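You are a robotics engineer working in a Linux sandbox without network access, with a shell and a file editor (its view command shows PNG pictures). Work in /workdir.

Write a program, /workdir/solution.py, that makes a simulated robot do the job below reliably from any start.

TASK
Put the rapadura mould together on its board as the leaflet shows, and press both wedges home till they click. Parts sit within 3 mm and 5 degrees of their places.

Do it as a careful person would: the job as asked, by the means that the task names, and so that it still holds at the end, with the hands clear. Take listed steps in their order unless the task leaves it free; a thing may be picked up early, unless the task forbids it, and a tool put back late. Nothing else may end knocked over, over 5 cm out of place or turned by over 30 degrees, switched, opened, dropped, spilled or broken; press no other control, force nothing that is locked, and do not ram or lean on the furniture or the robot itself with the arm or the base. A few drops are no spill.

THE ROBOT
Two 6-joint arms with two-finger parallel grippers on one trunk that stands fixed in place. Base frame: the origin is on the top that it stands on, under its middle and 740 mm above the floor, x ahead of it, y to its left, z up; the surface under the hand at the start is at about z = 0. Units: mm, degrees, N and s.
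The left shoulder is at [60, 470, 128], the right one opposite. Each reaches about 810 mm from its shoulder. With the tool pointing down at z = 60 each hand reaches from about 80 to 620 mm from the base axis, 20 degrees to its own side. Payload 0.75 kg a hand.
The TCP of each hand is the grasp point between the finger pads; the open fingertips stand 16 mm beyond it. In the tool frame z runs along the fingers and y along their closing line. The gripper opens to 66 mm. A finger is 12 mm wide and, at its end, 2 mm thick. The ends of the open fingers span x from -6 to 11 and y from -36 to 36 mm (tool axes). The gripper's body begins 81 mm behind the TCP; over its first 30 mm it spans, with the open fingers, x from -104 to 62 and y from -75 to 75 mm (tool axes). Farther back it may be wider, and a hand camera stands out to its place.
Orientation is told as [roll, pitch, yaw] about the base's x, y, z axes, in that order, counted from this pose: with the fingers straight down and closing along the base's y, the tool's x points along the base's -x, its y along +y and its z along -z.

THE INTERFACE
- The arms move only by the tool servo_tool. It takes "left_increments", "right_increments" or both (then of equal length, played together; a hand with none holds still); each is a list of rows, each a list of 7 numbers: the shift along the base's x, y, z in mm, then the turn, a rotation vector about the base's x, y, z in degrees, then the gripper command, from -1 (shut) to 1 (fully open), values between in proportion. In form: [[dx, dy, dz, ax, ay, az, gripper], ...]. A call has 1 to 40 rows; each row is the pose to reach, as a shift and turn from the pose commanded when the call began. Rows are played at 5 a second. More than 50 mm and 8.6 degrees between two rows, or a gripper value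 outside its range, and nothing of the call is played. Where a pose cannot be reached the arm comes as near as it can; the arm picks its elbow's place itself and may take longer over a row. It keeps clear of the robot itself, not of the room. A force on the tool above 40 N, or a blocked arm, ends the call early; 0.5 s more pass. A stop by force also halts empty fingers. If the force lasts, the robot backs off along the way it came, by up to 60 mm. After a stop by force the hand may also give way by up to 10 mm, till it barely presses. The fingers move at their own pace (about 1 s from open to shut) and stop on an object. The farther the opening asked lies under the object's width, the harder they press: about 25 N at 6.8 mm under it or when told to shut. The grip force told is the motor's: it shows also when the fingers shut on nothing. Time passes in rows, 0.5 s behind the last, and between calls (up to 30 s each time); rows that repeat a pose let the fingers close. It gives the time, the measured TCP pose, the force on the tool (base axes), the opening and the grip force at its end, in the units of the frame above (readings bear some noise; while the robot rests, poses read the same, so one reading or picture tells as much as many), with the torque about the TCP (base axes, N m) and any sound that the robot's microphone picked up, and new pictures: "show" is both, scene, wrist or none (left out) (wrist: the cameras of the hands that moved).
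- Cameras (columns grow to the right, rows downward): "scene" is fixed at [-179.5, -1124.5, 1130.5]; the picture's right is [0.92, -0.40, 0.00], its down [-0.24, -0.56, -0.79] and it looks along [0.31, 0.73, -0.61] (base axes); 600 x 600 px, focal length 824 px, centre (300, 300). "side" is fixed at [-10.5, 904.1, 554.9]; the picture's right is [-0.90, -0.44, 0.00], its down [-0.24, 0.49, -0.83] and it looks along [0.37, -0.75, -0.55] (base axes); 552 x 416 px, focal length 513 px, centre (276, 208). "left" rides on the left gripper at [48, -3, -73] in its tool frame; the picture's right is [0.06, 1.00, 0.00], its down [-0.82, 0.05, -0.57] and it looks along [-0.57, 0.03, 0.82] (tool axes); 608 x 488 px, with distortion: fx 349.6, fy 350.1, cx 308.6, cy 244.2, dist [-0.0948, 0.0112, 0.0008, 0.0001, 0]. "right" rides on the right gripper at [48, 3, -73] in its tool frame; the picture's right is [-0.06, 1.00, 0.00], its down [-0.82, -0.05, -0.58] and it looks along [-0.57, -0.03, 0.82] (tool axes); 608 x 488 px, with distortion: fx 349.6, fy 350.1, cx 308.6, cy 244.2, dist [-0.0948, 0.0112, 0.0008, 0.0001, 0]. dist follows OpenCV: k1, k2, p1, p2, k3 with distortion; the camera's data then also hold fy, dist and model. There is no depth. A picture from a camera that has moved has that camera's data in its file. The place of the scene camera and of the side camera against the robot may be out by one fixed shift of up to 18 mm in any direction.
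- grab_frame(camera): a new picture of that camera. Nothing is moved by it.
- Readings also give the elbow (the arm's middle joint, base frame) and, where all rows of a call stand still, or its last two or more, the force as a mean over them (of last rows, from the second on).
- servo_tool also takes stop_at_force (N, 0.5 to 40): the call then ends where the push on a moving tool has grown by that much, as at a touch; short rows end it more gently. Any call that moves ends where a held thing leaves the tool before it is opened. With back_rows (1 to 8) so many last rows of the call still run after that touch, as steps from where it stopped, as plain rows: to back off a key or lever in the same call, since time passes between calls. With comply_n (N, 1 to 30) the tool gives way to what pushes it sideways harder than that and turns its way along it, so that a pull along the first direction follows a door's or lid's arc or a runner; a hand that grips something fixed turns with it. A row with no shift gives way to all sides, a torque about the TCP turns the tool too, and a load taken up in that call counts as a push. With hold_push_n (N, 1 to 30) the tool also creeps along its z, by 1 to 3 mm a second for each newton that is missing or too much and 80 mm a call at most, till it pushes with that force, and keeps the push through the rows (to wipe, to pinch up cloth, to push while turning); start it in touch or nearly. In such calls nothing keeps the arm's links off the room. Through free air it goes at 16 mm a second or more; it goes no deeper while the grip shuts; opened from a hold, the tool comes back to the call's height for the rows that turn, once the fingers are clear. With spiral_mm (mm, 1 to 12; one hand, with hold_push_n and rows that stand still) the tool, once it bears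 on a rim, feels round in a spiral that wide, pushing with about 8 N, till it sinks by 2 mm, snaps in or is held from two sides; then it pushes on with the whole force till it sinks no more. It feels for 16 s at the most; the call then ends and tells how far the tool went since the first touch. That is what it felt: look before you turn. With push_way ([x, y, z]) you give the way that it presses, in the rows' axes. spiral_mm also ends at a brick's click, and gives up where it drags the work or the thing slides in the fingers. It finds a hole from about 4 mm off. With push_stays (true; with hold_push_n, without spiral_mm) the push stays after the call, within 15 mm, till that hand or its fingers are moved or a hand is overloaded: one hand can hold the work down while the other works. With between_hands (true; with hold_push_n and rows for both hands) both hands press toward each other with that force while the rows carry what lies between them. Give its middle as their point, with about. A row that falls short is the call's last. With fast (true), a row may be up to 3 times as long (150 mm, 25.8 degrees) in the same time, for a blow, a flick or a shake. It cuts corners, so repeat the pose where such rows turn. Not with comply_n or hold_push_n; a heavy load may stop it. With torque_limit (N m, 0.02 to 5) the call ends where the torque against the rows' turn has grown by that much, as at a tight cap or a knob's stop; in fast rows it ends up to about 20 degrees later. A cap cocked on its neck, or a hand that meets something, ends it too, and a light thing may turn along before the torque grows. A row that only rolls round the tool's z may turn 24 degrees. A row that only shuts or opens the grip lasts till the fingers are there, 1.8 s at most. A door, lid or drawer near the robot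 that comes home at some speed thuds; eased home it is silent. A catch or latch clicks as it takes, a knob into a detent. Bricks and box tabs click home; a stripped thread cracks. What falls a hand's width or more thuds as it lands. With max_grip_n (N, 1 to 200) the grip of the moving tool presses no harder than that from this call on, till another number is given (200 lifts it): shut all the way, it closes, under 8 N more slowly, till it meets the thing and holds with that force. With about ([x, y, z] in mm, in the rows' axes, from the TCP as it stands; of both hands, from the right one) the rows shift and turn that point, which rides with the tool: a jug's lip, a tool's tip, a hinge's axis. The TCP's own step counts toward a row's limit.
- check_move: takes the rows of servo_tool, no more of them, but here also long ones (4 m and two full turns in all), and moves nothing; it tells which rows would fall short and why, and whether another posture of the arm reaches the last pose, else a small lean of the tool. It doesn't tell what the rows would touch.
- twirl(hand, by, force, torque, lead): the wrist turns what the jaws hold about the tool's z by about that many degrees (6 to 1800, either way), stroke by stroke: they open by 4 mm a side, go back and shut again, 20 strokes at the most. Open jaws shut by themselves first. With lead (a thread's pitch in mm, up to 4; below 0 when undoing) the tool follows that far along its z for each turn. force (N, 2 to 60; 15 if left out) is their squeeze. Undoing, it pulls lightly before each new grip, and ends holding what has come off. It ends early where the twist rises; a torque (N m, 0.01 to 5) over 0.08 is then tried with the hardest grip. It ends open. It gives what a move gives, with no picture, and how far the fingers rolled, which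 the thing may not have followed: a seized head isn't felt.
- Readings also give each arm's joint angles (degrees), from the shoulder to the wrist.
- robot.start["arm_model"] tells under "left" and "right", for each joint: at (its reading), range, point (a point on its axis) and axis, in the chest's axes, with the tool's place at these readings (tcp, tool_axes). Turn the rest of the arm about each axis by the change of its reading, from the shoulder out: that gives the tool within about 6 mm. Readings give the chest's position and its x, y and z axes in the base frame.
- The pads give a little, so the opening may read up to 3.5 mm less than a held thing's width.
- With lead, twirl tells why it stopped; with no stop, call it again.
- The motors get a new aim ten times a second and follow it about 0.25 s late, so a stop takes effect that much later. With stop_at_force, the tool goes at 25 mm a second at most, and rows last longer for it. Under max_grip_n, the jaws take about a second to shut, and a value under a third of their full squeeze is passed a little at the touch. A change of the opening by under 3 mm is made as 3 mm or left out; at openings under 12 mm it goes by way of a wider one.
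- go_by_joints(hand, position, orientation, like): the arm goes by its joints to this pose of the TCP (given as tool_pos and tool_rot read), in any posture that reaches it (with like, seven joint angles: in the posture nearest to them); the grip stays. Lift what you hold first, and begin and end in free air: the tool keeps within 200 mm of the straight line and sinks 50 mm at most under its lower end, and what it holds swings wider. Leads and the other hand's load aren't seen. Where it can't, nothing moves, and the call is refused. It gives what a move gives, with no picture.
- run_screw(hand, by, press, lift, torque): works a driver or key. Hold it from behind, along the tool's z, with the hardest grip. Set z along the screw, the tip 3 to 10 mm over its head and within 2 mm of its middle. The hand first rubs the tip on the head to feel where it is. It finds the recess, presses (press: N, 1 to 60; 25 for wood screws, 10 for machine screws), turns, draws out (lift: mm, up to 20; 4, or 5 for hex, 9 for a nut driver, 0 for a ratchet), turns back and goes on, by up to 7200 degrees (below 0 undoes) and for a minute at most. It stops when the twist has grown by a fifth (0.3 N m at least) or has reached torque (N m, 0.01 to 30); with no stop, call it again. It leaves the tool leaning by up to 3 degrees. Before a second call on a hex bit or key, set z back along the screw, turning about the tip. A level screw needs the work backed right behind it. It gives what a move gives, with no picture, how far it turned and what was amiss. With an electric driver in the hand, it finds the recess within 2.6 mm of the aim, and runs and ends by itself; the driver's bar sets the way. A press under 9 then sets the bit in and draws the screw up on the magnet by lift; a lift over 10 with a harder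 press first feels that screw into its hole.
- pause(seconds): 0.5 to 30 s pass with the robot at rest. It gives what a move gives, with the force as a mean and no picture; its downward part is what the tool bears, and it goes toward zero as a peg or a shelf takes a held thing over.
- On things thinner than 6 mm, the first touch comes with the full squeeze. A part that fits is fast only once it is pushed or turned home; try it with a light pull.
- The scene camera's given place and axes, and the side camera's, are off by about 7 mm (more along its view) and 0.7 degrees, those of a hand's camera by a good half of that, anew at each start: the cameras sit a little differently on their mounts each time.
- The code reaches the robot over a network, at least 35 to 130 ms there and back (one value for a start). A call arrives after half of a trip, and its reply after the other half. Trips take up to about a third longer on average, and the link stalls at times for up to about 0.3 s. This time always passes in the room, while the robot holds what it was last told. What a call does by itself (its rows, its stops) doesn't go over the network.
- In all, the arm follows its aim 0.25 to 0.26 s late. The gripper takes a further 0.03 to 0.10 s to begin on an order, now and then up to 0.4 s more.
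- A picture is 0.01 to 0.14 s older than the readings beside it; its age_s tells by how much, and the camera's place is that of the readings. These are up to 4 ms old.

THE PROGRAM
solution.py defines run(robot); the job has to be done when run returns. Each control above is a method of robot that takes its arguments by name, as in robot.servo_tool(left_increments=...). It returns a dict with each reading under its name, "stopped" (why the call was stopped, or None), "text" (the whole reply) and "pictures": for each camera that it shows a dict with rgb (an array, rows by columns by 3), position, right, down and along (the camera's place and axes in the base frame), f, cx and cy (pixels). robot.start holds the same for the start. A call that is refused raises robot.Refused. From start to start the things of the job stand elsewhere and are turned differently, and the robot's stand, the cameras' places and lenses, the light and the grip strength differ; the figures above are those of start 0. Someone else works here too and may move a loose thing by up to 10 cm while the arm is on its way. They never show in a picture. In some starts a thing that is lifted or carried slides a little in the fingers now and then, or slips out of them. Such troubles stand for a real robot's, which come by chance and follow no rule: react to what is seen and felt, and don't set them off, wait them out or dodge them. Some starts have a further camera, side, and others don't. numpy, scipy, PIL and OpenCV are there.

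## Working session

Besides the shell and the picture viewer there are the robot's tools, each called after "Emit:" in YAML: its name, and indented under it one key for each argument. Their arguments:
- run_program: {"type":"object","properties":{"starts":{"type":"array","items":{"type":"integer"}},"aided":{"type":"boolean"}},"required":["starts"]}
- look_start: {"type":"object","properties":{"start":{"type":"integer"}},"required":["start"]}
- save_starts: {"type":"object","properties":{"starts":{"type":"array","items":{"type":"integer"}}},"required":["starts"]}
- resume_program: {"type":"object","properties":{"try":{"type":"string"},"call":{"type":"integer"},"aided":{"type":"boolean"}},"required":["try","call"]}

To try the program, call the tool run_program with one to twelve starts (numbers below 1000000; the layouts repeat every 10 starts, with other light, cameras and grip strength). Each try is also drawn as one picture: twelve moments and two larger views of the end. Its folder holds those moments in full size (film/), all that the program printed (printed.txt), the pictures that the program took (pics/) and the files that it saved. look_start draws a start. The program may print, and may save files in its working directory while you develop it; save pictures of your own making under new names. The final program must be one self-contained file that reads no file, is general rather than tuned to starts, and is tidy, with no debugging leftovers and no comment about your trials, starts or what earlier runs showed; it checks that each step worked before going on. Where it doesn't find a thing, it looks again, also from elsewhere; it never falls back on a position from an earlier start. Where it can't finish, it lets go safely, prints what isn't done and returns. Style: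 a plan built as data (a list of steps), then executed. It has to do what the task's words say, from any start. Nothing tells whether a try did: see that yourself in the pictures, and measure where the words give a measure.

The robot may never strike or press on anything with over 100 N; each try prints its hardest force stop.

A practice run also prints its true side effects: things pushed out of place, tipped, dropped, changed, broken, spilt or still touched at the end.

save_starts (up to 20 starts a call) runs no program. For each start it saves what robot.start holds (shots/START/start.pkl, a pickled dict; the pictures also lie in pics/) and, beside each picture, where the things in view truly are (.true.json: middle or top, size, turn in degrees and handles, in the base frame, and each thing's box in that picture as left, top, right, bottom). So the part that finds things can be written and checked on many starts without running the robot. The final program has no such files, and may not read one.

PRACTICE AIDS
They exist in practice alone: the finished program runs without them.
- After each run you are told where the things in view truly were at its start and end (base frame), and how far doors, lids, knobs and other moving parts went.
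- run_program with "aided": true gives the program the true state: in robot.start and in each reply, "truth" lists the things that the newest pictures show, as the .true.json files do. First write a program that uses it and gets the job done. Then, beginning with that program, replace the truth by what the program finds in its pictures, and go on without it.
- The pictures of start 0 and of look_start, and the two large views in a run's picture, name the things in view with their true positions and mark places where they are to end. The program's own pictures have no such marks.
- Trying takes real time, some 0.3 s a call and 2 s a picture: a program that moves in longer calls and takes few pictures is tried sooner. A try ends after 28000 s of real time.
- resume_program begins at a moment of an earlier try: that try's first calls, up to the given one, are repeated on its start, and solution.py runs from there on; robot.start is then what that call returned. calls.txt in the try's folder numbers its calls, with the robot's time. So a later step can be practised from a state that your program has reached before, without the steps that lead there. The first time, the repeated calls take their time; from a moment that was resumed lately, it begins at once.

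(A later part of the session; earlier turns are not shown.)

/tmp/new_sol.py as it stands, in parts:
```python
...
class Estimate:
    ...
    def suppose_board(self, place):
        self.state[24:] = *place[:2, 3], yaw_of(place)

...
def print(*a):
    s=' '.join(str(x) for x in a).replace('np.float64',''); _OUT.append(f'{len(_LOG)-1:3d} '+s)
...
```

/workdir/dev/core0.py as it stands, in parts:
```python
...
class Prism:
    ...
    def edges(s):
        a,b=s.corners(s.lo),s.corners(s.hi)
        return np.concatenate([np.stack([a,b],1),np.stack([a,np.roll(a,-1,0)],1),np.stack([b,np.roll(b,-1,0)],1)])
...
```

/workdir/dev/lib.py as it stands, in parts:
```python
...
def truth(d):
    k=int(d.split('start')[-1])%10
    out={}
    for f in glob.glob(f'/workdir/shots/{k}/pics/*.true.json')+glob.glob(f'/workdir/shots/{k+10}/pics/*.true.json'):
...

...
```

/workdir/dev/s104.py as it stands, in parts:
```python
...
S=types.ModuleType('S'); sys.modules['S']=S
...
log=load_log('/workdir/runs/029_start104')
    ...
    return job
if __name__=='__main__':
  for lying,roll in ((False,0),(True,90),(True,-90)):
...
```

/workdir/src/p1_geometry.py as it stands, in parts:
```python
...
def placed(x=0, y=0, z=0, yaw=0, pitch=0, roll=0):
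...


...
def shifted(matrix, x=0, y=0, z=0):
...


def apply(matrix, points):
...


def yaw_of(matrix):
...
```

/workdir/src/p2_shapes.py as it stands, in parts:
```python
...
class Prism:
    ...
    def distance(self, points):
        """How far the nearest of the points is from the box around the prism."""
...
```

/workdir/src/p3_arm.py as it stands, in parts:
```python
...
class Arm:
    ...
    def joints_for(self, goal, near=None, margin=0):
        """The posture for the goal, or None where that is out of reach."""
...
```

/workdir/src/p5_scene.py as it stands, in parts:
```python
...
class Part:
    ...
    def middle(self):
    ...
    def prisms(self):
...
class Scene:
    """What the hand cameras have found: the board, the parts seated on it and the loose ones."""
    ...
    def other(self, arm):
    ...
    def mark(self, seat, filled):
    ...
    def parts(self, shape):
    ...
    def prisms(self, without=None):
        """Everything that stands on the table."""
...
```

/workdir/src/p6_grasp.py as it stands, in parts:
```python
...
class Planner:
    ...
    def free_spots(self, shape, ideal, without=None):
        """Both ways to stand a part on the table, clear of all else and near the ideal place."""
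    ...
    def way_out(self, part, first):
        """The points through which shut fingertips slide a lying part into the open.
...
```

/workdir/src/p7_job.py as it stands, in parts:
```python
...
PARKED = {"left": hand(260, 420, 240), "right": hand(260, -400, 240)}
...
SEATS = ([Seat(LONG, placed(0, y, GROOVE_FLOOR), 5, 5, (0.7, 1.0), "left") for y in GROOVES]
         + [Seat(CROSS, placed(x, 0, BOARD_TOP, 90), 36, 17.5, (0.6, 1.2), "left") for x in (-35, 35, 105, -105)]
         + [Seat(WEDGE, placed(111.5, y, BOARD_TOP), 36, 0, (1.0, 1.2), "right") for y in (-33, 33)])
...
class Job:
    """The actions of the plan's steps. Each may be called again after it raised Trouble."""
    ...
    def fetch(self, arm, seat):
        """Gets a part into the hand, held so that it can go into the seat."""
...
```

```bash
cd /workdir/dev && cat > mc.py <<'EOF'
from s104 import *
import collections
def layout(k):
    T=truth(f'x_start{k}'); return T
def build(k,rng,shape):
    S.Scene.find_mount=lambda *a:None
    job=S.Job(types.SimpleNamespace(start=log[0][2])); sc=job.scene
    bx=370 if k in (0,1,3) else 320
    sc.estimate.suppose_board(S.placed(bx,150,0,-90)); sc.board_found=True
    sc.estimate.state[:6]=rng.normal(size=6)*[.7,.8,.8,1.5,1.5,1.5]; sc.estimate.state[12:18]=rng.normal(size=6)*[.7,.8,.8,1.5,1.5,1.5]
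    for s,a in sc.arms.items(): a.joints=a.joints_for(S.PARKED[s])
    L=LAY[k]; parts={S.LONG:[S.Part(S.LONG,S.placed(x,y,0,w)) for x,y,w in L['l']],S.CROSS:[S.Part(S.CROSS,S.placed(x,y,0,w)) for x,y,w in L['c']]}
    wedges=[S.Part(S.WEDGE,S.placed(x,y,6,w)@S.placed(-10.6)) for x,y,w in L['w']]
    n=int(rng.integers(len(parts[shape]))); own=list(rng.permutation(parts[shape]))[n:]
    done=n+(3 if shape is S.CROSS else 0)
    for i in range(done): sc.mark(S.SEATS[i],True)
    src_=own.pop(0); sc.loose=own+wedges+(parts[S.CROSS] if shape is S.LONG else [])
    start=src_.place
    if shape is S.CROSS and rng.random()<.4: start=job.planner.free_spots(S.CROSS,S.WITHIN_BOTH_REACHES)[0]
    for _ in range(50):
        to=np.array([bx,150])-start[:2,3]; sh=to/np.linalg.norm(to)*rng.random()**2*110+rng.normal(size=2)*8; r=rng.choice([90,-90])
        P=S.shifted(start,*sh,6)@S.placed(yaw=rng.normal()*10)@S.placed(roll=r)@S.placed(z=rng.random()*15)
        part=S.Part(shape,P); pts=S.apply(P,np.vstack([shape.outline,np.linspace((-90,0,18),(90,0,18),40)]))
        if min(p.distance(pts) for p in sc.prisms())>0.3 and all(part.prisms[0].distance(S.apply(np.eye(4),np.linspace(p.edges[:,0],p.edges[:,1],12).reshape(-1,3)))>0 for p in sc.prisms()): break
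    else: return None
    sc.loose.append(part); return job,part,S.SEATS[done]
LAY={0:dict(l=[(391,372,-13),(352,455,-6),(444,538,13)],c=[(191,-52,-72),(281,-154,-94),(357,-166,-92),(409,-197,-102)],w=[(493,-91,-86),(497,-145,-86)]),
1:dict(l=[(348,397,1),(351,469,1),(453,532,-6)],c=[(172,-160,-122),(311,-138,-108),(403,-197,-91),(434,-160,-90)],w=[(502,-146,-61),(528,-194,-61)]),
2:dict(l=[(341,362,3),(455,434,-13),(402,539,-9)],c=[(165,-191,-91),(253,-165,-103),(316,-138,-87),(429,-132,-81)],w=[(507,-131,-94),(503,-185,-94)]),
3:dict(l=[(328,348,-1),(459,423,8),(437,539,10)],c=[(211,-189,-114),(337,-159,-80),(409,-191,-91),(461,-138,-87)],w=[(520,-37,-99),(512,-90,-99)]),
4:dict(l=[(328,357,5),(376,453,2),(341,543,11)],c=[(98,-71,-92),(168,-96,-71),(272,-154,-85),(392,-194,-72)],w=[(471,-8,-108),(454,-59,-108)]),
5:dict(l=[(322,376,-14),(395,465,-1),(392,523,-2)],c=[(113,-142,-90),(191,-143,-83),(242,-133,-88),(294,-141,-80)],w=[(463,-91,-92),(461,-145,-92)]),
6:dict(l=[(354,375,3),(374,442,-1),(358,521,-13)],c=[(131,-106,-128),(225,-160,-95),(440,-170,-85),(281,-155,-87)],w=[(555,-104,-126),(524,-148,-126)]),
7:dict(l=[(331,375,0),(310,434,-3),(357,512,11)],c=[(170,-33,-81),(258,-138,-81),(333,-135,-91),(400,-141,-78)],w=[(488,-53,-109),(471,-104,-109)]),
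8:dict(l=[(311,364,6),(341,437,0),(337,478,3)],c=[(113,-137,-103),(181,-157,-100),(268,-139,-70),(395,-161,-60)],w=[(524,-97,-91),(523,-151,-91)]),
9:dict(l=[(345,361,-4),(309,433,-11),(400,531,-3)],c=[(127,-67,-72),(253,-155,-88),(212,-152,-88),(468,-107,-110)],w=[(550,-64,-83),(557,-117,-83)])}
def simulate(job,seat):
    """Runs fetch with perfect hands till all parts of the kind are used."""
    sc,H=job.scene,job.hands; acts=[]
    class Stuck(Exception): pass
    def take(arm,part,grasp): sc.loose.remove(part); arm.held=part.shape; arm.hold=S.inv(grasp.shut_pose); acts.append('take'+('T' if grasp.play==7 else ''))
    def set_down(arm,spot): sc.loose.append(S.Part(arm.held,spot)); arm.held=None; acts.append('down')
    def hand_over(g,grasp): t=sc.other(g); t.held,g.held=g.held,None; acts.append('pass')
    def slide(first,part): acts.append('SLIDE%d'%len(job.planner.way_out(part,first))); acts.append((part.middle.round().tolist(),round(S.yaw_of(part.place)))); raise Stuck
    H.take,H.set_down,H.hand_over,H.slide_clear=take,set_down,hand_over,slide
    def doubt(part): acts.append('DOUBT'); acts.append((part.middle.round().tolist(),round(S.yaw_of(part.place)))); raise Stuck
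    sc.doubt=doubt
    try:
        for s in S.SEATS[S.SEATS.index(seat):]:
            if s.shape is not seat.shape: break
            job.fetch(job.left,s); job.left.held=None; sc.mark(s,True); acts.append('|')
    except Stuck: return False,acts
    except S.Trouble as e: return False,acts+[str(e)]
    return True,acts
if __name__=='__main__':
    shape=getattr(S,sys.argv[1]); t0=time.time(); C=collections.Counter()
    for i in range(int(sys.argv[2]),int(sys.argv[3])):
        if time.time()-t0>520: break
        rng=np.random.default_rng(i); b=build(i%10,rng,shape)
        if not b: continue
        job,part,seat=b; ok,acts=simulate(job,seat); C[ok]+=1; C['tooth']+='takeT' in acts
        if not ok: print(i,part.middle.round(),acts,flush=True)
    print(C,i)
EOF
(OMP_NUM_THREADS=1 python3 mc.py CROSS 0 400 > /tmp/mc_c.txt 2>&1 &) ; OMP_NUM_THREADS=1 python3 mc.py LONG 0 400 > /tmp/mc_l.txt 2>&1; sleep 25; cut -c1-220 /tmp/mc_c.txt /tmp/mc_l.txt
```

```text
  chose [ 281. -154.   18.] [ -38.23    0.     32.62   23.49   -0.   -178.46] 5.6
  stage [ 409. -197.   18.] [ 290. -140.    0.] -90.00000000000001 [-36.    0.   33.7   0.   -0.  180. ] 3.5131996798330496
  chose [ 290. -140.   18.] [-32.43   0.    34.17   0.   -15.     0.  ] 5.8
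  relay right [217.58 -26.1    6.  ] [([-30.0, -14.0, 18.0], [0.0, 1.0, -0.0]), ([37.0, 0.0, 33.0], [-0.1, 0.0, -1.0])]
  relay right [290.04 -89.48   6.  ] [([36.0, 14.0, 18.0], [0.0, -1.0, -0.0]), ([-36.0, 0.0, 34.0], [0.0, 0.0, -1.0])]
  chose [ 253. -165.   18.] [ -50.23    0.     32.62   23.49   -0.   -178.46] 6.9
  relay right [ 164.77 -151.71    6.  ] [([30.0, 14.0, 18.0], [0.0, -1.0, -0.0]), ([-37.0, 0.0, 33.0], [0.1, -0.0, -1.0])]
  chose [ 337. -159.   18.] [-33.59   0.    34.17   0.   -22.     0.  ] 7.5
  chose [ 211. -189.   18.] [-34.58   0.    34.05   0.   -28.     0.  ] 9.8
  relay right [ 416.23 -136.04    6.  ] [([36.0, 14.0, 18.0], [0.0, -1.0, -0.0]), ([-36.0, 0.0, 34.0], [0.0, 0.0, -1.0])]
  relay right [ 283.36 -110.58    6.  ] [([36.0, 14.0, 18.0], [0.0, -1.0, -0.0]), ([-36.0, 0.0, 34.0], [0.0, 0.0, -1.0])]
  chose [ 294. -141.   18.] [ -38.23    0.     32.62   23.49   -0.   -178.46] 5.7
  stage [ 113. -142.   18.] [ 290. -140.    0.] -90.00000000000001 [  31.27    1.1    33.96  -12.5   -10.93 -178.74] 10.959682446289253
  chose [ 290. -140.   18.] [ -38.23    0.     32.62   23.49   -0.   -178.46] 5.8
  relay right [ 214.84 -131.56    6.  ] [([36.0, -14.0, 18.0], [0.0, 1.0, -0.0]), ([-36.0, 0.0, 34.0], [0.0, 0.0, -1.0])]
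  chose [ 225. -160.   18.] [ -38.23    0.     32.62   23.49   -0.   -178.46] 5.7
  relay right [ 280.63 -125.87    6.  ] [([36.0, -14.0, 18.0], [0.0, 1.0, -0.0]), ([-36.0, 0.0, 34.0], [0.0, 0.0, -1.0])]
  chose [ 400. -141.   18.] [-34.58   0.    34.05   0.   -28.     0.  ] 9.7
  relay right [ 348.45 -129.75    6.  ] [([36.0, -14.0, 18.0], [0.0, 1.0, -0.0]), ([-36.0, 0.0, 34.0], [0.0, 0.0, -1.0])]
  chose [ 268. -139.   18.] [-32.43   0.    34.17   0.   -15.     0.  ] 5.6
  chose [ 395. -161.   18.] [-34.58   0.    34.05   0.   -28.     0.  ] 9.6
  stage [ 181. -157.   18.] [290. -80.   0.] 180.0 [-36.    0.   33.7   0.   -0.  180. ] 4.136676323018511
  chose [290. -80.  18.] [ 31.28   0.    34.03  12.56  -0.   179.56] 4.3
  relay right [  93.73 -100.78    6.  ] [([33.0, 12.0, -1.0], [-0.0, -1.0, 0.3]), ([-48.0, 0.0, 34.0], [0.0, 0.0, -1.0])]
  stage [ 468. -107.   18.] [290. -80.   0.] 180.0 [ 30.    0.   33.7   0.   -0.  180. ] 4.1938640306993475
  chose [290. -80.  18.] [ 31.28   0.    34.03  12.56  -0.   179.56] 4.3
  relay right [129.29  -7.21   6.  ] [([52.0, 12.0, 18.0], [-0.3, -1.0, -0.0]), ([-36.0, 0.0, 34.0], [0.0, 0.0, -1.0])]
  stage [ 409. -197.   18.] [ 290. -140.    0.] -90.00000000000001 [-36.    0.   33.7   0.   -0.  180. ] 3.5131996798330496
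  chose [ 290. -140.   18.] [-32.43   0.    34.17   0.   -15.     0.  ] 5.8
  relay right [197.52 -43.58   6.  ] [([36.0, -14.0, 18.0], [0.0, 1.0, -0.0]), ([-36.0, 0.0, 34.0], [0.0, 0.0, -1.0])]
  chose [ 172. -160.   18.] [ -38.23    0.     32.62   23.49   -0.   -178.46] 5.5
  stage [ 434. -160.   18.] [230. -80.   0.] 0.0 [36.   0.  33.7  0.   0.   0. ] 4.283123152016945
  chose [230. -80.  18.] [34.72  0.   34.03  0.   -8.    0.  ] 4.1
  relay right [ 376.73 -170.45    6.  ] [([36.0, 14.0, 18.0], [0.0, -1.0, -0.0]), ([-36.0, 0.0, 34.0], [0.0, 0.0, -1.0])]
  chose [ 316. -138.   18.] [ -38.23    0.     32.62   23.49   -0.   -178.46] 5.7
  stage [ 429. -132.   18.] [ 305. -140.    0.] -90.00000000000001 [-36.    0.   33.7   0.   -0.  180. ] 3.513894156121439
  chose [ 305. -140.   18.] [ -38.23    0.     32.62   23.49   -0.   -178.46] 5.8
  relay right [ 236.95 -131.91    6.  ] [([36.0, 14.0, 18.0], [0.0, -1.0, -0.0]), ([-36.0, 0.0, 34.0], [0.0, 0.0, -1.0])]
  relay right [ 423.15 -140.01    6.  ] [([36.0, 14.0, 18.0], [0.0, -1.0, -0.0]), ([-36.0, 0.0, 34.0], [0.0, 0.0, -1.0])]
  chose [ 272. -154.   18.] [-32.43   0.    34.17   0.   -15.     0.  ] 7.2
  stage [ 392. -194.   18.] [ 305. -140.    0.] -90.00000000000001 [-36.    0.   33.7   0.   -0.  180. ] 3.558894156121439
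  chose [ 305. -140.   18.] [ -38.23    0.     32.62   23.49   -0.   -178.46] 5.7
  stage [ 98. -71.  18.] [ 305. -140.    0.] -90.00000000000001 [  33.5     2.02   33.95  -33.66  -19.73 -173.18] 19.956334581603
  chose [ 305. -140.   18.] [ -38.23    0.     32.62   23.49   -0.   -178.46] 5.8
  relay right [ 231.63 -128.82    6.  ] [([36.0, 14.0, 18.0], [0.0, -1.0, -0.0]), ([-36.0, 0.0, 34.0], [0.0, 0.0, -1.0])]
  relay right [282.84 -94.28   6.  ] [([36.0, 14.0, 18.0], [0.0, -1.0, -0.0]), ([-36.0, 0.0, 34.0], [0.0, 0.0, -1.0])]
  chose [ 225. -160.   18.] [ -38.23    0.     32.62   23.49   -0.   -178.46] 5.7
  chose [ 281. -155.   18.] [ -38.23    0.     32.62   23.49   -0.   -178.46] 5.8
  relay right [ 416.2  -175.44    6.  ] [([36.0, 14.0, 18.0], [0.0, -1.0, -0.0]), ([-36.0, 0.0, 34.0], [0.0, 0.0, -1.0])]
  chose [ 333. -135.   18.] [ -50.23    0.     32.62   23.49   -0.   -178.46] 7.9
  relay right [ 296.24 -136.36    6.  ] [([36.0, 14.0, 18.0], [0.0, -1.0, -0.0]), ([-36.0, 0.0, 34.0], [0.0, 0.0, -1.0])]
  chose [ 181. -157.   18.] [-34.58   0.    34.05   0.   -28.     0.  ] 9.8
  relay right [ 294.8  -135.06    6.  ] [([36.0, -14.0, 18.0], [0.0, 1.0, -0.0]), ([-36.0, 0.0, 34.0], [0.0, 0.0, -1.0])]
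  relay right [163.12 -36.55   6.  ] [([36.0, -14.0, 18.0], [0.0, 1.0, -0.0]), ([-36.0, 0.0, 34.0], [0.0, 0.0, -1.0])]
  relay right [291.13 -80.03   6.  ] [([36.0, 14.0, 18.0], [0.0, -1.0, -0.0]), ([-36.0, 0.0, 34.0], [0.0, 0.0, -1.0])]
  stage [ 409. -197.   18.] [290. -80.   0.] 180.0 [-36.    0.   33.7   0.   -0.  180. ] 4.126676323018511
  chose [290. -80.  18.] [ 31.28   0.    34.03  12.56  -0.   179.56] 4.0
  chose [ 172. -160.   18.] [-32.43   0.    34.17   0.   -15.     0.  ] 5.9
  relay right [ 384.44 -202.38    6.  ] [([36.0, 14.0, 18.0], [0.0, -1.0, -0.0]), ([-36.0, 0.0, 34.0], [0.0, 0.0, -1.0])]
  chose [ 316. -138.   18.] [ -38.23    0.     32.62   23.49   -0.   -178.46] 5.7
  stage [ 165. -191.   18.] [ 320. -140.    0.] -90.00000000000001 [-36.    0.   33.7   0.   -0.  180. ] 3.489659080487236
  chose [ 320. -140.   18.] [ -38.23    0.     32.62   23.49   -0.   -178.46] 5.8
  relay right [ 248.03 -162.97    6.  ] [([36.0, -14.0, 18.0], [0.0, 1.0, -0.0]), ([-36.0, 0.0, 34.0], [0.0, 0.0, -1.0])]
  chose [ 337. -159.   18.] [-33.59   0.    34.17   0.   -22.     0.  ] 7.5
  stage [ 409. -191.   18.] [ 335. -140.    0.] -90.00000000000001 [-36.    0.   33.7   0.   -0.  180. ] 3.5054196474770882
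  chose [ 335. -140.   18.] [-33.59   0.    34.17   0.   -22.     0.  ] 7.6
  relay right [ 242.77 -126.57    6.  ] [([36.0, -14.0, 18.0], [0.0, 1.0, -0.0]), ([-36.0, 0.0, 34.0], [0.0, 0.0, -1.0])]
  chose [ 272. -154.   18.] [ -38.23    0.     32.62   23.49   -0.   -178.46] 5.7
  stage [ 98. -71.  18.] [275. -65.   0.] 0.0 [ 50.17   2.02  32.39 -12.93  14.94   1.7 ] 19.993451234811833
  chose [275. -65.  18.] [-30.    0.   33.7   0.    0.    0. ] 3.8
  relay right [ 407.07 -184.13    6.  ] [([36.0, -14.0, 18.0], [0.0, 1.0, -0.0]), ([-36.0, 0.0, 34.0], [0.0, 0.0, -1.0])]
  chose [ 242. -133.   18.] [ -37.22    0.     33.19   12.56   -0.   -179.56] 4.6
  chose [ 294. -141.   18.] [-32.43   0.    34.17   0.   -15.     0.  ] 5.8
  relay right [ 107.89 -111.41    6.  ] [([33.0, 14.0, 4.0], [-0.0, -1.0, 0.3]), ([-48.0, 0.0, 34.0], [0.0, 0.0, -1.0])]
  chose [ 281. -155.   18.] [ -38.23    0.     32.62   23.49   -0.   -178.46] 5.6
  chose [ 131. -106.   18.] [-34.58   0.    34.05   0.   -28.     0.  ] 9.9
  stage [ 440. -170.   18.] [ 290. -140.    0.] -90.00000000000001 [-36.    0.   33.7   0.   -0.  180. ] 3.4781996798330495
  chose [ 290. -140.   18.] [ -38.23    0.     32.62   23.49   -0.   -178.46] 5.8
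  relay right [ 352.81 -144.9     6.  ] [([36.0, 14.0, 18.0], [0.0, -1.0, -0.0]), ([-36.0, 0.0, 34.0], [0.0, 0.0, -1.0])]
  chose [ 258. -138.   18.] [ -37.22    0.     33.19   12.56   -0.   -179.56] 4.6
  stage [170. -33.  18.] [ 275. -140.    0.] -90.00000000000001 [ 30.    0.   33.7   0.   -0.  180. ] 3.5320545873058364
  chose [ 275. -140.   18.] [ -38.23    0.     32.62   23.49   -0.   -178.46] 5.8
  relay right [ 344.86 -153.6     6.  ] [([36.0, 14.0, 18.0], [0.0, -1.0, -0.0]), ([-36.0, 0.0, 34.0], [0.0, 0.0, -1.0])]
  chose [ 268. -139.   18.] [-32.43   0.    34.17   0.   -15.     0.  ] 5.8
  relay right [ 207.22 -157.34    6.  ] [([36.0, -14.0, 18.0], [0.0, 1.0, -0.0]), ([-36.0, 0.0, 34.0], [0.0, 0.0, -1.0])]
  relay right [282.61 -89.78   6.  ] [([36.0, 14.0, 18.0], [0.0, -1.0, -0.0]), ([-36.0, 0.0, 34.0], [0.0, 0.0, -1.0])]
  chose [ 357. -166.   18.] [-46.58   0.    34.05   0.   -28.     0.  ] 10.9
  relay right [ 422.11 -178.82    6.  ] [([36.0, -14.0, 18.0], [0.0, 1.0, -0.0]), ([-36.0, 0.0, 34.0], [0.0, 0.0, -1.0])]
  chose [ 172. -160.   18.] [ -38.23    0.     32.62   23.49   -0.   -178.46] 5.4
  stage [ 403. -197.   18.] [215. -65.   0.] -90.00000000000001 [ 59.43   0.    34.17  23.49  -0.   178.46] 15.208941132206638
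  chose [215. -65.  18.] [-36.    0.   33.7   0.   -0.  180. ] 4.1
  stage [ 434. -160.   18.] [215. -65.   0.] -90.00000000000001 [-36.    0.   33.7   0.   -0.  180. ] 3.3565091221983008
  chose [215. -65.  18.] [-36.    0.   33.7   0.   -0.  180. ] 4.1
  relay right [ 287.27 -128.72    6.  ] [([36.0, 14.0, 18.0], [0.0, -1.0, -0.0]), ([-36.0, 0.0, 34.0], [0.0, 0.0, -1.0])]
  chose [ 253. -165.   18.] [ -50.23    0.     32.62   23.49   -0.   -178.46] 6.9
  relay right [ 392.86 -142.27    6.  ] [([36.0, 14.0, 18.0], [0.0, -1.0, -0.0]), ([-36.0, 0.0, 34.0], [0.0, 0.0, -1.0])]
  chose [ 337. -159.   18.] [-33.59   0.    34.17   0.   -22.     0.  ] 7.4
  stage [ 409. -191.   18.] [ 320. -140.    0.] -90.00000000000001 [-36.    0.   33.7   0.   -0.  180. ] 3.489659080487236
  chose [ 320. -140.   18.] [ -38.23    0.     32.62   23.49   -0.   -178.46] 5.6
  stage [ 461. -138.   18.] [ 320. -140.    0.] -90.00000000000001 [ 30.    0.   33.7   0.   -0.  180. ] 3.55918624081878
  chose [ 320. -140.   18.] [ -38.23    0.     32.62   23.49   -0.   -178.46] 6.8
  relay right [ 241.07 -150.49    6.  ] [([36.0, -14.0, 18.0], [0.0, 1.0, -0.0]), ([-36.0, 0.0, 34.0], [0.0, 0.0, -1.0])]
  stage [168. -96.  18.] [245. -65.   0.] 0.0 [36.   0.  33.7  0.   0.   0. ] 4.176163056844768
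  chose [245. -65.  18.] [-30.    0.   33.7   0.    0.    0. ] 3.8
  stage [ 98. -71.  18.] [245. -65.   0.] 0.0 [ 39.07   2.02  31.71 -12.84  21.91   2.5 ] 20.67228116976173
  chose [245. -65.  18.] [-30.    0.   33.7   0.    0.    0. ] 3.8
  relay right [ 367.46 -189.45    6.  ] [([36.0, 14.0, 18.0], [0.0, -1.0, -0.0]), ([-36.0, 0.0, 34.0], [0.0, 0.0, -1.0])]
  relay right [285.36 -89.9    6.  ] [([36.0, 14.0, 18.0], [0.0, -1.0, -0.0]), ([-36.0, 0.0, 34.0], [0.0, 0.0, -1.0])]
  stage [ 113. -142.   18.] [290. -80.   0.] 0.0 [37.21  1.1  33.13 -6.99  7.99  0.49] 11.634854739949176
  chose [290. -80.  18.] [-31.28   0.    34.03   0.    -8.     0.  ] 4.0
  chose [ 225. -160.   18.] [ -38.23    0.     32.62   23.49   -0.   -178.46] 5.6
  chose [ 131. -106.   18.] [-45.59   0.    34.17   0.   -22.     0.  ] 9.0
  stage [ 440. -170.   18.] [ 245. -140.    0.] -90.00000000000001 [-36.    0.   33.7   0.   -0.  180. ] 3.432433906195853
  chose [ 245. -140.   18.] [ -37.22    0.     33.19   12.56   -0.   -179.56] 4.6
  relay right [ 313.37 -121.83    6.  ] [([36.0, 14.0, 18.0], [0.0, -1.0, -0.0]), ([-36.0, 0.0, 34.0], [0.0, 0.0, -1.0])]
  relay right [ 421.6  -130.58    6.  ] [([36.0, -14.0, 18.0], [0.0, 1.0, -0.0]), ([-36.0, 0.0, 34.0], [0.0, 0.0, -1.0])]
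  chose [ 181. -157.   18.] [ -50.23    0.     32.62   23.49   -0.   -178.46] 6.8
  chose [ 395. -161.   18.] [-46.58   0.    34.05   0.   -28.     0.  ] 10.8
  relay right [ 276.44 -128.06    6.  ] [([36.0, -14.0, 18.0], [0.0, 1.0, -0.0]), ([-36.0, 0.0, 34.0], [0.0, 0.0, -1.0])]
  chose [ 212. -152.   18.] [ -38.23    0.     32.62   23.49   -0.   -178.46] 5.7
  relay right [352.04 -79.5    6.  ] [([36.0, 14.0, 18.0], [0.0, -1.0, -0.0]), ([-36.0, 0.0, 34.0], [0.0, 0.0, -1.0])]
  stage [ 468. -107.   18.] [290. -80.   0.] 180.0 [ 30.    0.   33.7   0.   -0.  180. ] 4.1938640306993475
  chose [290. -80.  18.] [ 31.28   0.    34.03  12.56  -0.   179.56] 4.0
  chose [ 357. -166.   18.] [-46.58   0.    34.05   0.   -28.     0.  ] 10.8
  chose [191. -52.  18.] [36.    1.1  33.63 -7.    0.    0.  ] 11.0
  stage [ 409. -197.   18.] [215. -80.   0.] -90.00000000000001 [-36.    0.   33.7   0.   -0.  180. ] 3.4202001355019425
  chose [215. -80.  18.] [-36.    0.   33.7   0.   -0.  180. ] 4.1
  relay right [ 317.49 -136.75    6.  ] [([36.0, 14.0, 18.0], [0.0, -1.0, -0.0]), ([-36.0, 0.0, 34.0], [0.0, 0.0, -1.0])]
  chose [ 172. -160.   18.] [ -50.23    0.     32.62   23.49   -0.   -178.46] 6.7
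  stage [ 403. -197.   18.] [290. -80.   0.] 180.0 [-36.    0.   33.7   0.   -0.  180. ] 4.181676323018511
  chose [290. -80.  18.] [ 31.28   0.    34.03  12.56  -0.   179.56] 4.2
  relay right [ 447.04 -145.95    6.  ] [([36.0, -14.0, 18.0], [0.0, 1.0, -0.0]), ([-36.0, 0.0, 34.0], [0.0, 0.0, -1.0])]
  relay right [ 285.69 -173.97    6.  ] [([36.0, -14.0, 18.0], [0.0, 1.0, -0.0]), ([-36.0, 0.0, 34.0], [0.0, 0.0, -1.0])]
  chose [ 337. -159.   18.] [-33.59   0.    34.17   0.   -22.     0.  ] 7.4
  chose [ 211. -189.   18.] [ -51.15    0.     31.92   34.35   -0.   -176.69] 8.5
  stage [ 461. -138.   18.] [260. -65.   0.] 0.0 [36.   0.  33.7  0.   0.   0. ] 4.23168624463034
  chose [260. -65.  18.] [-30.    0.   33.7   0.    0.    0. ] 3.7
  relay right [ 383.2  -191.47    6.  ] [([36.0, 14.0, 18.0], [0.0, -1.0, -0.0]), ([-36.0, 0.0, 34.0], [0.0, 0.0, -1.0])]
  stage [168. -96.  18.] [260. -65.   0.] 0.0 [36.   0.  33.7  0.   0.   0. ] 4.15168624463034
  chose [260. -65.  18.] [-30.    0.   33.7   0.    0.    0. ] 3.8
  stage [ 98. -71.  18.] [260. -65.   0.] 0.0 [ 39.07   2.02  31.71 -12.84  21.91   2.5 ] 20.64981305124524
  chose [260. -65.  18.] [-30.    0.   33.7   0.    0.    0. ] 3.8
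  relay right [ 404.31 -182.7     6.  ] [([36.0, -14.0, 18.0], [0.0, 1.0, -0.0]), ([-36.0, 0.0, 34.0], [0.0, 0.0, -1.0])]
  chose [ 242. -133.   18.] [ -37.22    0.     33.19   12.56   -0.   -179.56] 4.5
  stage [ 191. -143.   18.] [ 260. -140.    0.] -90.00000000000001 [-36.    0.   33.7   0.   -0.  180. ] 3.4573703162860183
  chose [ 260. -140.   18.] [ -37.22    0.     33.19   12.56   -0.   -179.56] 4.6
  stage [ 113. -142.   18.] [ 260. -140.    0.] -90.00000000000001 [ 60.59  -0.    34.17  34.35  -0.   176.69] 9.616511547258993
  chose [ 260. -140.   18.] [ -37.22    0.     33.19   12.56   -0.   -179.56] 4.6
  relay right [ 322.57 -141.07    6.  ] [([36.0, -14.0, 18.0], [0.0, 1.0, -0.0]), ([-36.0, 0.0, 34.0], [0.0, 0.0, -1.0])]
  relay right [297.58 -79.34   6.  ] [([36.0, 14.0, 18.0], [0.0, -1.0, -0.0]), ([-36.0, 0.0, 34.0], [0.0, 0.0, -1.0])]
  relay right [ 318.07 -127.1     6.  ] [([36.0, 14.0, 18.0], [0.0, -1.0, -0.0]), ([-36.0, 0.0, 34.0], [0.0, 0.0, -1.0])]
  chose [ 268. -139.   18.] [-32.43   0.    34.17   0.   -15.     0.  ] 5.7
< truncated lines 153-1394 >
..., -0.0]), ([73.0, 14.0, 20.0], [0.0, -1.0, -0.0]), ([-3.0, 0.0, 36.0], [0.0, 0.0, -1.0])]
  chose [437.  539.   20.5] [ 3.   0.  36.2  0.   0.   0. ] 0.8
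  relay left [432.15 376.98   6.  ] [([3.0, -14.0, 20.0], [0.0, 1.0, -0.0]), ([73.0, 14.0, 20.0], [0.0, -1.0, -0.0]), ([-3.0, 0.0, 36.0], [0.0, 0.0, -1.0])]
  chose [341.  543.   20.5] [ 3.   0.  36.2  0.   0.   0. ] 0.7
  relay left [353.55 355.77   6.  ] [([-70.0, 14.0, 33.0], [0.0, -1.0, -0.0]), ([3.0, -14.0, 20.0], [0.0, 1.0, -0.0]), ([-73.0, 0.0, 36.0], [0.0, 0.0, -1.0])]
  relay left [370.16 444.4    6.  ] [([3.0, -14.0, 20.0], [0.0, 1.0, -0.0]), ([73.0, 14.0, 20.0], [0.0, -1.0, -0.0]), ([-3.0, 0.0, 36.0], [0.0, 0.0, -1.0])]
  chose [374.  442.   20.5] [ 3.   0.  36.2  0.   0.   0. ] 0.7
  relay left [340.92 374.79   6.  ] [([3.0, -14.0, 20.0], [0.0, 1.0, -0.0]), ([73.0, 14.0, 20.0], [0.0, -1.0, -0.0]), ([-3.0, 0.0, 36.0], [0.0, 0.0, -1.0])]
  relay left [296.87 397.42   6.  ] [([3.0, 14.0, 20.0], [0.0, -1.0, -0.0]), ([73.0, -14.0, 20.0], [0.0, 1.0, -0.0]), ([-3.0, 0.0, 36.0], [0.0, 0.0, -1.0])]
  relay left [330.18 379.33   6.  ] [([3.0, -14.0, 20.0], [0.0, 1.0, -0.0]), ([73.0, 14.0, 20.0], [0.0, -1.0, -0.0]), ([-3.0, 0.0, 36.0], [0.0, 0.0, -1.0])]
  chose [345.  361.   20.5] [ 3.   0.  36.2  0.   0.   0. ] 0.7
  chose [400.  531.   20.5] [ 3.   0.  36.2  0.   0.   0. ] 0.7
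  relay left [303.87 450.97   6.  ] [([3.0, -14.0, 20.0], [0.0, 1.0, -0.0]), ([73.0, 14.0, 20.0], [0.0, -1.0, -0.0]), ([-3.0, 0.0, 36.0], [0.0, 0.0, -1.0])]
  chose [444.  538.   20.5] [ 3.   0.  36.2  0.   0.   0. ] 0.8
  relay left [401.   379.33   6.  ] [([3.0, -14.0, 20.0], [0.0, 1.0, -0.0]), ([73.0, 14.0, 20.0], [0.0, -1.0, -0.0]), ([-3.0, 0.0, 36.0], [0.0, 0.0, -1.0])]
  chose [348.  397.   20.5] [ -3.    0.   36.2   0.   -0.  180. ] 0.8
  chose [351.  469.   20.5] [ 3.   0.  36.2  0.   0.   0. ] 0.7
  relay left [459.74 525.82   6.  ] [([3.0, -14.0, 20.0], [0.0, 1.0, -0.0]), ([73.0, 14.0, 20.0], [0.0, -1.0, -0.0]), ([-3.0, 0.0, 36.0], [0.0, 0.0, -1.0])]
  chose [455.  434.   20.5] [ 3.   0.  36.2  0.   0.   0. ] 0.7
  chose [341.  362.   20.5] [ -3.    0.   36.2   0.   -0.  180. ] 0.7
  relay left [409.69 501.71   6.  ] [([3.0, -14.0, 20.0], [0.0, 1.0, -0.0]), ([73.0, 14.0, 20.0], [0.0, -1.0, -0.0]), ([-3.0, 0.0, 36.0], [0.0, 0.0, -1.0])]
  relay left [460.98 394.34   6.  ] [([3.0, 14.0, 20.0], [0.0, -1.0, -0.0]), ([73.0, -14.0, 20.0], [0.0, 1.0, -0.0]), ([-3.0, 0.0, 36.0], [0.0, 0.0, -1.0])]
  relay left [368.4  383.88   6.  ] [([3.0, 14.0, 20.0], [0.0, -1.0, -0.0]), ([73.0, -14.0, 20.0], [0.0, 1.0, -0.0]), ([-3.0, 0.0, 36.0], [0.0, 0.0, -1.0])]
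  relay left [402.28 443.03   6.  ] [([3.0, 14.0, 20.0], [0.0, -1.0, -0.0]), ([73.0, -14.0, 20.0], [0.0, 1.0, -0.0]), ([-3.0, 0.0, 36.0], [0.0, 0.0, -1.0])]
  relay left [370.97 347.62   6.  ] [([-70.0, 12.0, 30.0], [-0.0, -1.0, 0.3]), ([3.0, -14.0, 20.0], [0.0, 1.0, -0.0]), ([-73.0, 0.0, 36.0], [0.0, 0.0, -1.0])]
  chose [310.  434.   20.5] [ 3.   0.  36.2  0.   0.   0. ] 0.7
  relay left [335.06 359.01   6.  ] [([0.0, 14.0, 33.0], [0.0, -1.0, -0.0]), ([73.0, -14.0, 20.0], [0.0, 1.0, -0.0]), ([-3.0, 0.0, 36.0], [0.0, 0.0, -1.0])]
  chose [311.  364.   20.5] [ -3.    0.   36.2   0.   -0.  180. ] 0.6
  relay left [337.56 498.47   6.  ] [([3.0, -14.0, 20.0], [0.0, 1.0, -0.0]), ([73.0, 14.0, 20.0], [0.0, -1.0, -0.0]), ([-3.0, 0.0, 36.0], [0.0, 0.0, -1.0])]
  chose [309.  433.   20.5] [ 3.   0.  36.2  0.   0.   0. ] 0.6
  relay left [375.36 502.31   6.  ] [([3.0, -14.0, 20.0], [0.0, 1.0, -0.0]), ([73.0, 14.0, 20.0], [0.0, -1.0, -0.0]), ([-3.0, 0.0, 36.0], [0.0, 0.0, -1.0])]
  relay left [440.45 520.5    6.  ] [([3.0, 14.0, 20.0], [0.0, -1.0, -0.0]), ([73.0, -14.0, 20.0], [0.0, 1.0, -0.0]), ([-3.0, 0.0, 36.0], [0.0, 0.0, -1.0])]
  chose [351.  469.   20.5] [ 3.   0.  36.2  0.   0.   0. ] 0.7
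  relay left [347.15 356.2    6.  ] [([70.0, 14.0, 33.0], [0.0, -1.0, -0.0]), ([3.0, -14.0, 20.0], [0.0, 1.0, -0.0]), ([-73.0, 0.0, 36.0], [0.0, 0.0, -1.0])]
  chose [402.  539.   20.5] [ 3.   0.  36.2  0.   0.   0. ] 0.6
  relay left [453.07 461.9    6.  ] [([3.0, -14.0, 20.0], [0.0, 1.0, -0.0]), ([73.0, 14.0, 20.0], [0.0, -1.0, -0.0]), ([-3.0, 0.0, 36.0], [0.0, 0.0, -1.0])]
  chose [437.  539.   20.5] [ 3.   0.  36.2  0.   0.   0. ] 0.8
  relay left [442.49 384.73   6.  ] [([3.0, 14.0, 20.0], [0.0, -1.0, -0.0]), ([73.0, -14.0, 20.0], [0.0, 1.0, -0.0]), ([-3.0, 0.0, 36.0], [0.0, 0.0, -1.0])]
  chose [328.  357.   20.5] [ -3.    0.   36.2   0.   -0.  180. ] 0.7
  relay left [352.22 399.71   6.  ] [([3.0, -14.0, 20.0], [0.0, 1.0, -0.0]), ([73.0, 14.0, 20.0], [0.0, -1.0, -0.0]), ([-3.0, 0.0, 36.0], [0.0, 0.0, -1.0])]
  chose [392.  523.   20.5] [ 3.   0.  36.2  0.   0.   0. ] 0.7
  chose [395.  465.   20.5] [ 3.   0.  36.2  0.   0.   0. ] 0.7
  relay left [318.42 403.85   6.  ] [([3.0, -14.0, 20.0], [0.0, 1.0, -0.0]), ([73.0, 14.0, 20.0], [0.0, -1.0, -0.0]), ([-3.0, 0.0, 36.0], [0.0, 0.0, -1.0])]
  relay left [373.96 425.77   6.  ] [([3.0, 14.0, 20.0], [0.0, -1.0, -0.0]), ([73.0, -14.0, 20.0], [0.0, 1.0, -0.0]), ([-3.0, 0.0, 36.0], [0.0, 0.0, -1.0])]
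  chose [310.  434.   20.5] [ 3.   0.  36.2  0.   0.   0. ] 0.7
  chose [331.  375.   20.5] [ 3.   0.  36.2  0.   0.   0. ] 0.7
  relay left [345.73 554.77   6.  ] [([3.0, -14.0, 20.0], [0.0, 1.0, -0.0]), ([73.0, 14.0, 20.0], [0.0, -1.0, -0.0]), ([-3.0, 0.0, 36.0], [0.0, 0.0, -1.0])]
  chose [341.  437.   20.5] [ 3.   0.  36.2  0.   0.   0. ] 0.7
  relay left [346.95 377.07   6.  ] [([3.0, 14.0, 20.0], [0.0, -1.0, -0.0]), ([73.0, -14.0, 20.0], [0.0, 1.0, -0.0]), ([-3.0, 0.0, 36.0], [0.0, 0.0, -1.0])]
  chose [400.  531.   20.5] [ 3.   0.  36.2  0.   0.   0. ] 0.7
  relay left [356.16 371.2    6.  ] [([3.0, -14.0, 20.0], [0.0, 1.0, -0.0]), ([73.0, 14.0, 20.0], [0.0, -1.0, -0.0]), ([-3.0, 0.0, 36.0], [0.0, 0.0, -1.0])]
  chose [444.  538.   20.5] [ 3.   0.  36.2  0.   0.   0. ] 0.8
  relay left [402.99 384.84   6.  ] [([3.0, -14.0, 20.0], [0.0, 1.0, -0.0]), ([73.0, 14.0, 20.0], [0.0, -1.0, -0.0]), ([-3.0, 0.0, 36.0], [0.0, 0.0, -1.0])]
  relay left [334.5  412.32   6.  ] [([3.0, -14.0, 20.0], [0.0, 1.0, -0.0]), ([73.0, 14.0, 20.0], [0.0, -1.0, -0.0]), ([-3.0, 0.0, 36.0], [0.0, 0.0, -1.0])]
  chose [402.  539.   20.5] [ 3.   0.  36.2  0.   0.   0. ] 0.6
  relay left [352.5  371.13   6.  ] [([3.0, -14.0, 20.0], [0.0, 1.0, -0.0]), ([73.0, 14.0, 20.0], [0.0, -1.0, -0.0]), ([-3.0, 0.0, 36.0], [0.0, 0.0, -1.0])]
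  relay left [438.42 412.74   6.  ] [([3.0, 14.0, 20.0], [0.0, -1.0, -0.0]), ([73.0, -14.0, 20.0], [0.0, 1.0, -0.0]), ([-3.0, 0.0, 36.0], [0.0, 0.0, -1.0])]
  chose [376.  453.   20.5] [ 3.   0.  36.2  0.   0.   0. ] 0.7
  relay left [330.42 380.44   6.  ] [([3.0, -14.0, 20.0], [0.0, 1.0, -0.0]), ([73.0, 14.0, 20.0], [0.0, -1.0, -0.0]), ([-3.0, 0.0, 36.0], [0.0, 0.0, -1.0])]
  relay left [338.04 378.54   6.  ] [([3.0, -14.0, 20.0], [0.0, 1.0, -0.0]), ([73.0, 14.0, 20.0], [0.0, -1.0, -0.0]), ([-3.0, 0.0, 36.0], [0.0, 0.0, -1.0])]
  chose [358.  521.   20.5] [ 3.   0.  36.2  0.   0.   0. ] 0.6
  relay left [379.09 441.68   6.  ] [([3.0, -14.0, 20.0], [0.0, 1.0, -0.0]), ([73.0, 14.0, 20.0], [0.0, -1.0, -0.0]), ([-3.0, 0.0, 36.0], [0.0, 0.0, -1.0])]
  chose [310.  434.   20.5] [ 3.   0.  36.2  0.   0.   0. ] 0.7
  chose [331.  375.   20.5] [ 3.   0.  36.2  0.   0.   0. ] 0.7
  relay left [343.46 537.84   6.  ] [([3.0, -14.0, 20.0], [0.0, 1.0, -0.0]), ([73.0, 14.0, 20.0], [0.0, -1.0, -0.0]), ([-3.0, 0.0, 36.0], [0.0, 0.0, -1.0])]
  relay left [309.39 395.03   6.  ] [([3.0, -14.0, 20.0], [0.0, 1.0, -0.0]), ([73.0, 14.0, 20.0], [0.0, -1.0, -0.0]), ([-3.0, 0.0, 36.0], [0.0, 0.0, -1.0])]
  chose [345.  361.   20.5] [ 3.   0.  36.2  0.   0.   0. ] 0.7
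  relay left [308.63 440.44   6.  ] [([3.0, -14.0, 20.0], [0.0, 1.0, -0.0]), ([73.0, 14.0, 20.0], [0.0, -1.0, -0.0]), ([-3.0, 0.0, 36.0], [0.0, 0.0, -1.0])]
  chose [444.  538.   20.5] [ 3.   0.  36.2  0.   0.   0. ] 0.8
  relay left [358.99 415.99   6.  ] [([3.0, 14.0, 20.0], [0.0, -1.0, -0.0]), ([73.0, -14.0, 20.0], [0.0, 1.0, -0.0]), ([-3.0, 0.0, 36.0], [0.0, 0.0, -1.0])]
  chose [453.  532.   20.5] [ 3.   0.  36.2  0.   0.   0. ] 0.7
  relay left [356.09 423.81   6.  ] [([3.0, -14.0, 20.0], [0.0, 1.0, -0.0]), ([73.0, 14.0, 20.0], [0.0, -1.0, -0.0]), ([-3.0, 0.0, 36.0], [0.0, 0.0, -1.0])]
  chose [402.  539.   20.5] [ 3.   0.  36.2  0.   0.   0. ] 0.7
  chose [341.  362.   20.5] [ -3.    0.   36.2   0.   -0.  180. ] 0.7
  relay left [444.68 433.43   6.  ] [([3.0, -14.0, 20.0], [0.0, 1.0, -0.0]), ([73.0, 14.0, 20.0], [0.0, -1.0, -0.0]), ([-3.0, 0.0, 36.0], [0.0, 0.0, -1.0])]
  chose [437.  539.   20.5] [ 3.   0.  36.2  0.   0.   0. ] 0.8
  chose [328.  348.   20.5] [ -3.    0.   36.2   0.   -0.  180. ] 10.4
  relay left [451.65 420.89   6.  ] [([3.0, -14.0, 20.0], [0.0, 1.0, -0.0]), ([73.0, 14.0, 20.0], [0.0, -1.0, -0.0]), ([-3.0, 0.0, 36.0], [0.0, 0.0, -1.0])]
  chose [328.  357.   20.5] [ -3.    0.   36.2   0.   -0.  180. ] 0.7
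  chose [376.  453.   20.5] [ 3.   0.  36.2  0.   0.   0. ] 0.7
  relay left [334.38 547.84   6.  ] [([3.0, -14.0, 20.0], [0.0, 1.0, -0.0]), ([73.0, 14.0, 20.0], [0.0, -1.0, -0.0]), ([-3.0, 0.0, 36.0], [0.0, 0.0, -1.0])]
  chose [322.  376.   20.5] [ 3.   0.  36.2  0.   0.   0. ] 0.7
  chose [392.  523.   20.5] [ 3.   0.  36.2  0.   0.   0. ] 0.7
  relay left [383.27 425.71   6.  ] [([3.0, 14.0, 20.0], [0.0, -1.0, -0.0]), ([73.0, -14.0, 20.0], [0.0, 1.0, -0.0]), ([-3.0, 0.0, 36.0], [0.0, 0.0, -1.0])]
  chose [354.  375.   20.5] [ -3.    0.   36.2   0.   -0.  180. ] 0.7
  relay left [350.75 473.11   6.  ] [([3.0, -14.0, 20.0], [0.0, 1.0, -0.0]), ([73.0, 14.0, 20.0], [0.0, -1.0, -0.0]), ([-3.0, 0.0, 36.0], [0.0, 0.0, -1.0])]
  chose [310.  434.   20.5] [ 3.   0.  36.2  0.   0.   0. ] 0.7
  chose [331.  375.   20.5] [ 3.   0.  36.2  0.   0.   0. ] 0.7
  relay left [346.42 532.81   6.  ] [([3.0, -14.0, 20.0], [0.0, 1.0, -0.0]), ([73.0, 14.0, 20.0], [0.0, -1.0, -0.0]), ([-3.0, 0.0, 36.0], [0.0, 0.0, -1.0])]
  chose [341.  437.   20.5] [ 3.   0.  36.2  0.   0.   0. ] 0.7
  chose [337.  478.   20.5] [ 3.   0.  36.2  0.   0.   0. ] 0.7
  relay left [311.79 368.54   6.  ] [([3.0, -14.0, 20.0], [0.0, 1.0, -0.0]), ([73.0, 14.0, 20.0], [0.0, -1.0, -0.0]), ([-3.0, 0.0, 36.0], [0.0, 0.0, -1.0])]
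  chose [309.  433.   20.5] [ 3.   0.  36.2  0.   0.   0. ] 0.8
  relay left [343.44 390.12   6.  ] [([3.0, -14.0, 20.0], [0.0, 1.0, -0.0]), ([73.0, 14.0, 20.0], [0.0, -1.0, -0.0]), ([-3.0, 0.0, 36.0], [0.0, 0.0, -1.0])]
  chose [352.  455.   20.5] [ 3.   0.  36.2  0.   0.   0. ] 0.7
  relay left [437.19 533.68   6.  ] [([3.0, -14.0, 20.0], [0.0, 1.0, -0.0]), ([73.0, 14.0, 20.0], [0.0, -1.0, -0.0]), ([-3.0, 0.0, 36.0], [0.0, 0.0, -1.0])]
  chose [453.  532.   20.5] [ 3.   0.  36.2  0.   0.   0. ] 0.7
  relay left [364.69 406.     6.  ] [([3.0, 14.0, 20.0], [0.0, -1.0, -0.0]), ([73.0, -14.0, 20.0], [0.0, 1.0, -0.0]), ([-3.0, 0.0, 36.0], [0.0, 0.0, -1.0])]
  relay left [393.56 536.38   6.  ] [([3.0, -14.0, 20.0], [0.0, 1.0, -0.0]), ([73.0, 14.0, 20.0], [0.0, -1.0, -0.0]), ([-3.0, 0.0, 36.0], [0.0, 0.0, -1.0])]
  chose [459.  423.   20.5] [ 3.   0.  36.2  0.   0.   0. ] 0.8
  chose [328.  348.   20.5] [ -3.    0.   36.2   0.   -0.  180. ] 10.4
  relay left [415.59 509.35   6.  ] [([3.0, -14.0, 20.0], [0.0, 1.0, -0.0]), ([73.0, 14.0, 20.0], [0.0, -1.0, -0.0]), ([-3.0, 0.0, 36.0], [0.0, 0.0, -1.0])]
  chose [376.  453.   20.5] [ 3.   0.  36.2  0.   0.   0. ] 0.8
  chose [341.  543.   20.5] [ 3.   0.  36.2  0.   0.   0. ] 0.7
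  relay left [332.88 380.34   6.  ] [([3.0, -14.0, 20.0], [0.0, 1.0, -0.0]), ([73.0, 14.0, 20.0], [0.0, -1.0, -0.0]), ([-3.0, 0.0, 36.0], [0.0, 0.0, -1.0])]
  chose [392.  523.   20.5] [ 3.   0.  36.2  0.   0.   0. ] 0.7
  chose [395.  465.   20.5] [ 3.   0.  36.2  0.   0.   0. ] 0.7
  relay left [325.7  390.99   6.  ] [([3.0, -14.0, 20.0], [0.0, 1.0, -0.0]), ([73.0, 14.0, 20.0], [0.0, -1.0, -0.0]), ([-3.0, 0.0, 36.0], [0.0, 0.0, -1.0])]
  chose [358.  521.   20.5] [ 3.   0.  36.2  0.   0.   0. ] 0.6
  relay left [378.37 415.2    6.  ] [([3.0, 14.0, 20.0], [0.0, -1.0, -0.0]), ([73.0, -14.0, 20.0], [0.0, 1.0, -0.0]), ([-3.0, 0.0, 36.0], [0.0, 0.0, -1.0])]
  chose [331.  375.   20.5] [ 3.   0.  36.2  0.   0.   0. ] 0.7
  chose [357.  512.   20.5] [ 3.   0.  36.2  0.   0.   0. ] 0.7
  relay left [323.51 418.1    6.  ] [([3.0, -14.0, 20.0], [0.0, 1.0, -0.0]), ([73.0, 14.0, 20.0], [0.0, -1.0, -0.0]), ([-3.0, 0.0, 36.0], [0.0, 0.0, -1.0])]
  chose [311.  364.   20.5] [ -3.    0.   36.2   0.   -0.  180. ] 0.7
  chose [341.  437.   20.5] [ 3.   0.  36.2  0.   0.   0. ] 0.7
  relay left [346.35 506.66   6.  ] [([3.0, -14.0, 20.0], [0.0, 1.0, -0.0]), ([73.0, 14.0, 20.0], [0.0, -1.0, -0.0]), ([-3.0, 0.0, 36.0], [0.0, 0.0, -1.0])]
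  chose [345.  361.   20.5] [ 3.   0.  36.2  0.   0.   0. ] 0.7
  relay left [323.29 442.73   6.  ] [([3.0, -14.0, 20.0], [0.0, 1.0, -0.0]), ([73.0, 14.0, 20.0], [0.0, -1.0, -0.0]), ([-3.0, 0.0, 36.0], [0.0, 0.0, -1.0])]
  chose [444.  538.   20.5] [ 3.   0.  36.2  0.   0.   0. ] 0.9
  chose [391.  372.   20.5] [ 3.   0.  36.2  0.   0.   0. ] 0.8
  relay left [353.82 419.22   6.  ] [([3.0, 14.0, 20.0], [0.0, -1.0, -0.0]), ([73.0, -14.0, 20.0], [0.0, 1.0, -0.0]), ([-3.0, 0.0, 36.0], [0.0, 0.0, -1.0])]
  relay left [346.52 491.75   6.  ] [([3.0, -14.0, 20.0], [0.0, 1.0, -0.0]), ([73.0, 14.0, 20.0], [0.0, -1.0, -0.0]), ([-3.0, 0.0, 36.0], [0.0, 0.0, -1.0])]
  relay left [440.66 446.86   6.  ] [([3.0, -14.0, 20.0], [0.0, 1.0, -0.0]), ([73.0, 14.0, 20.0], [0.0, -1.0, -0.0]), ([-3.0, 0.0, 36.0], [0.0, 0.0, -1.0])]
  chose [437.  539.   20.5] [ 3.   0.  36.2  0.   0.   0. ] 0.8
  relay left [445.63 372.02   6.  ] [([3.0, 14.0, 20.0], [0.0, -1.0, -0.0]), ([73.0, -14.0, 20.0], [0.0, 1.0, -0.0]), ([-3.0, 0.0, 36.0], [0.0, 0.0, -1.0])]
  chose [341.  543.   20.5] [ 3.   0.  36.2  0.   0.   0. ] 0.7
  relay left [317.37 381.94   6.  ] [([3.0, -14.0, 20.0], [0.0, 1.0, -0.0]), ([73.0, 14.0, 20.0], [0.0, -1.0, -0.0]), ([-3.0, 0.0, 36.0], [0.0, 0.0, -1.0])]
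  chose [322.  376.   20.5] [ 3.   0.  36.2  0.   0.   0. ] 0.6
  relay left [364.95 459.56   6.  ] [([3.0, -14.0, 20.0], [0.0, 1.0, -0.0]), ([73.0, 14.0, 20.0], [0.0, -1.0, -0.0]), ([-3.0, 0.0, 36.0], [0.0, 0.0, -1.0])]
  chose [374.  442.   20.5] [ 3.   0.  36.2  0.   0.   0. ] 0.7
  relay left [354.75 531.98   6.  ] [([3.0, -14.0, 20.0], [0.0, 1.0, -0.0]), ([73.0, 14.0, 20.0], [0.0, -1.0, -0.0]), ([-3.0, 0.0, 36.0], [0.0, 0.0, -1.0])]
  relay left [358.49 475.55   6.  ] [([3.0, 14.0, 20.0], [0.0, -1.0, -0.0]), ([73.0, -14.0, 20.0], [0.0, 1.0, -0.0]), ([-3.0, 0.0, 36.0], [0.0, 0.0, -1.0])]
  relay left [335.73 418.17   6.  ] [([3.0, 14.0, 20.0], [0.0, -1.0, -0.0]), ([73.0, -14.0, 20.0], [0.0, 1.0, -0.0]), ([-3.0, 0.0, 36.0], [0.0, 0.0, -1.0])]
  relay left [312.47 403.88   6.  ] [([3.0, 14.0, 20.0], [0.0, -1.0, -0.0]), ([73.0, -14.0, 20.0], [0.0, 1.0, -0.0]), ([-3.0, 0.0, 36.0], [0.0, 0.0, -1.0])]
Counter({True: 400, 'tooth': 19}) 399
```

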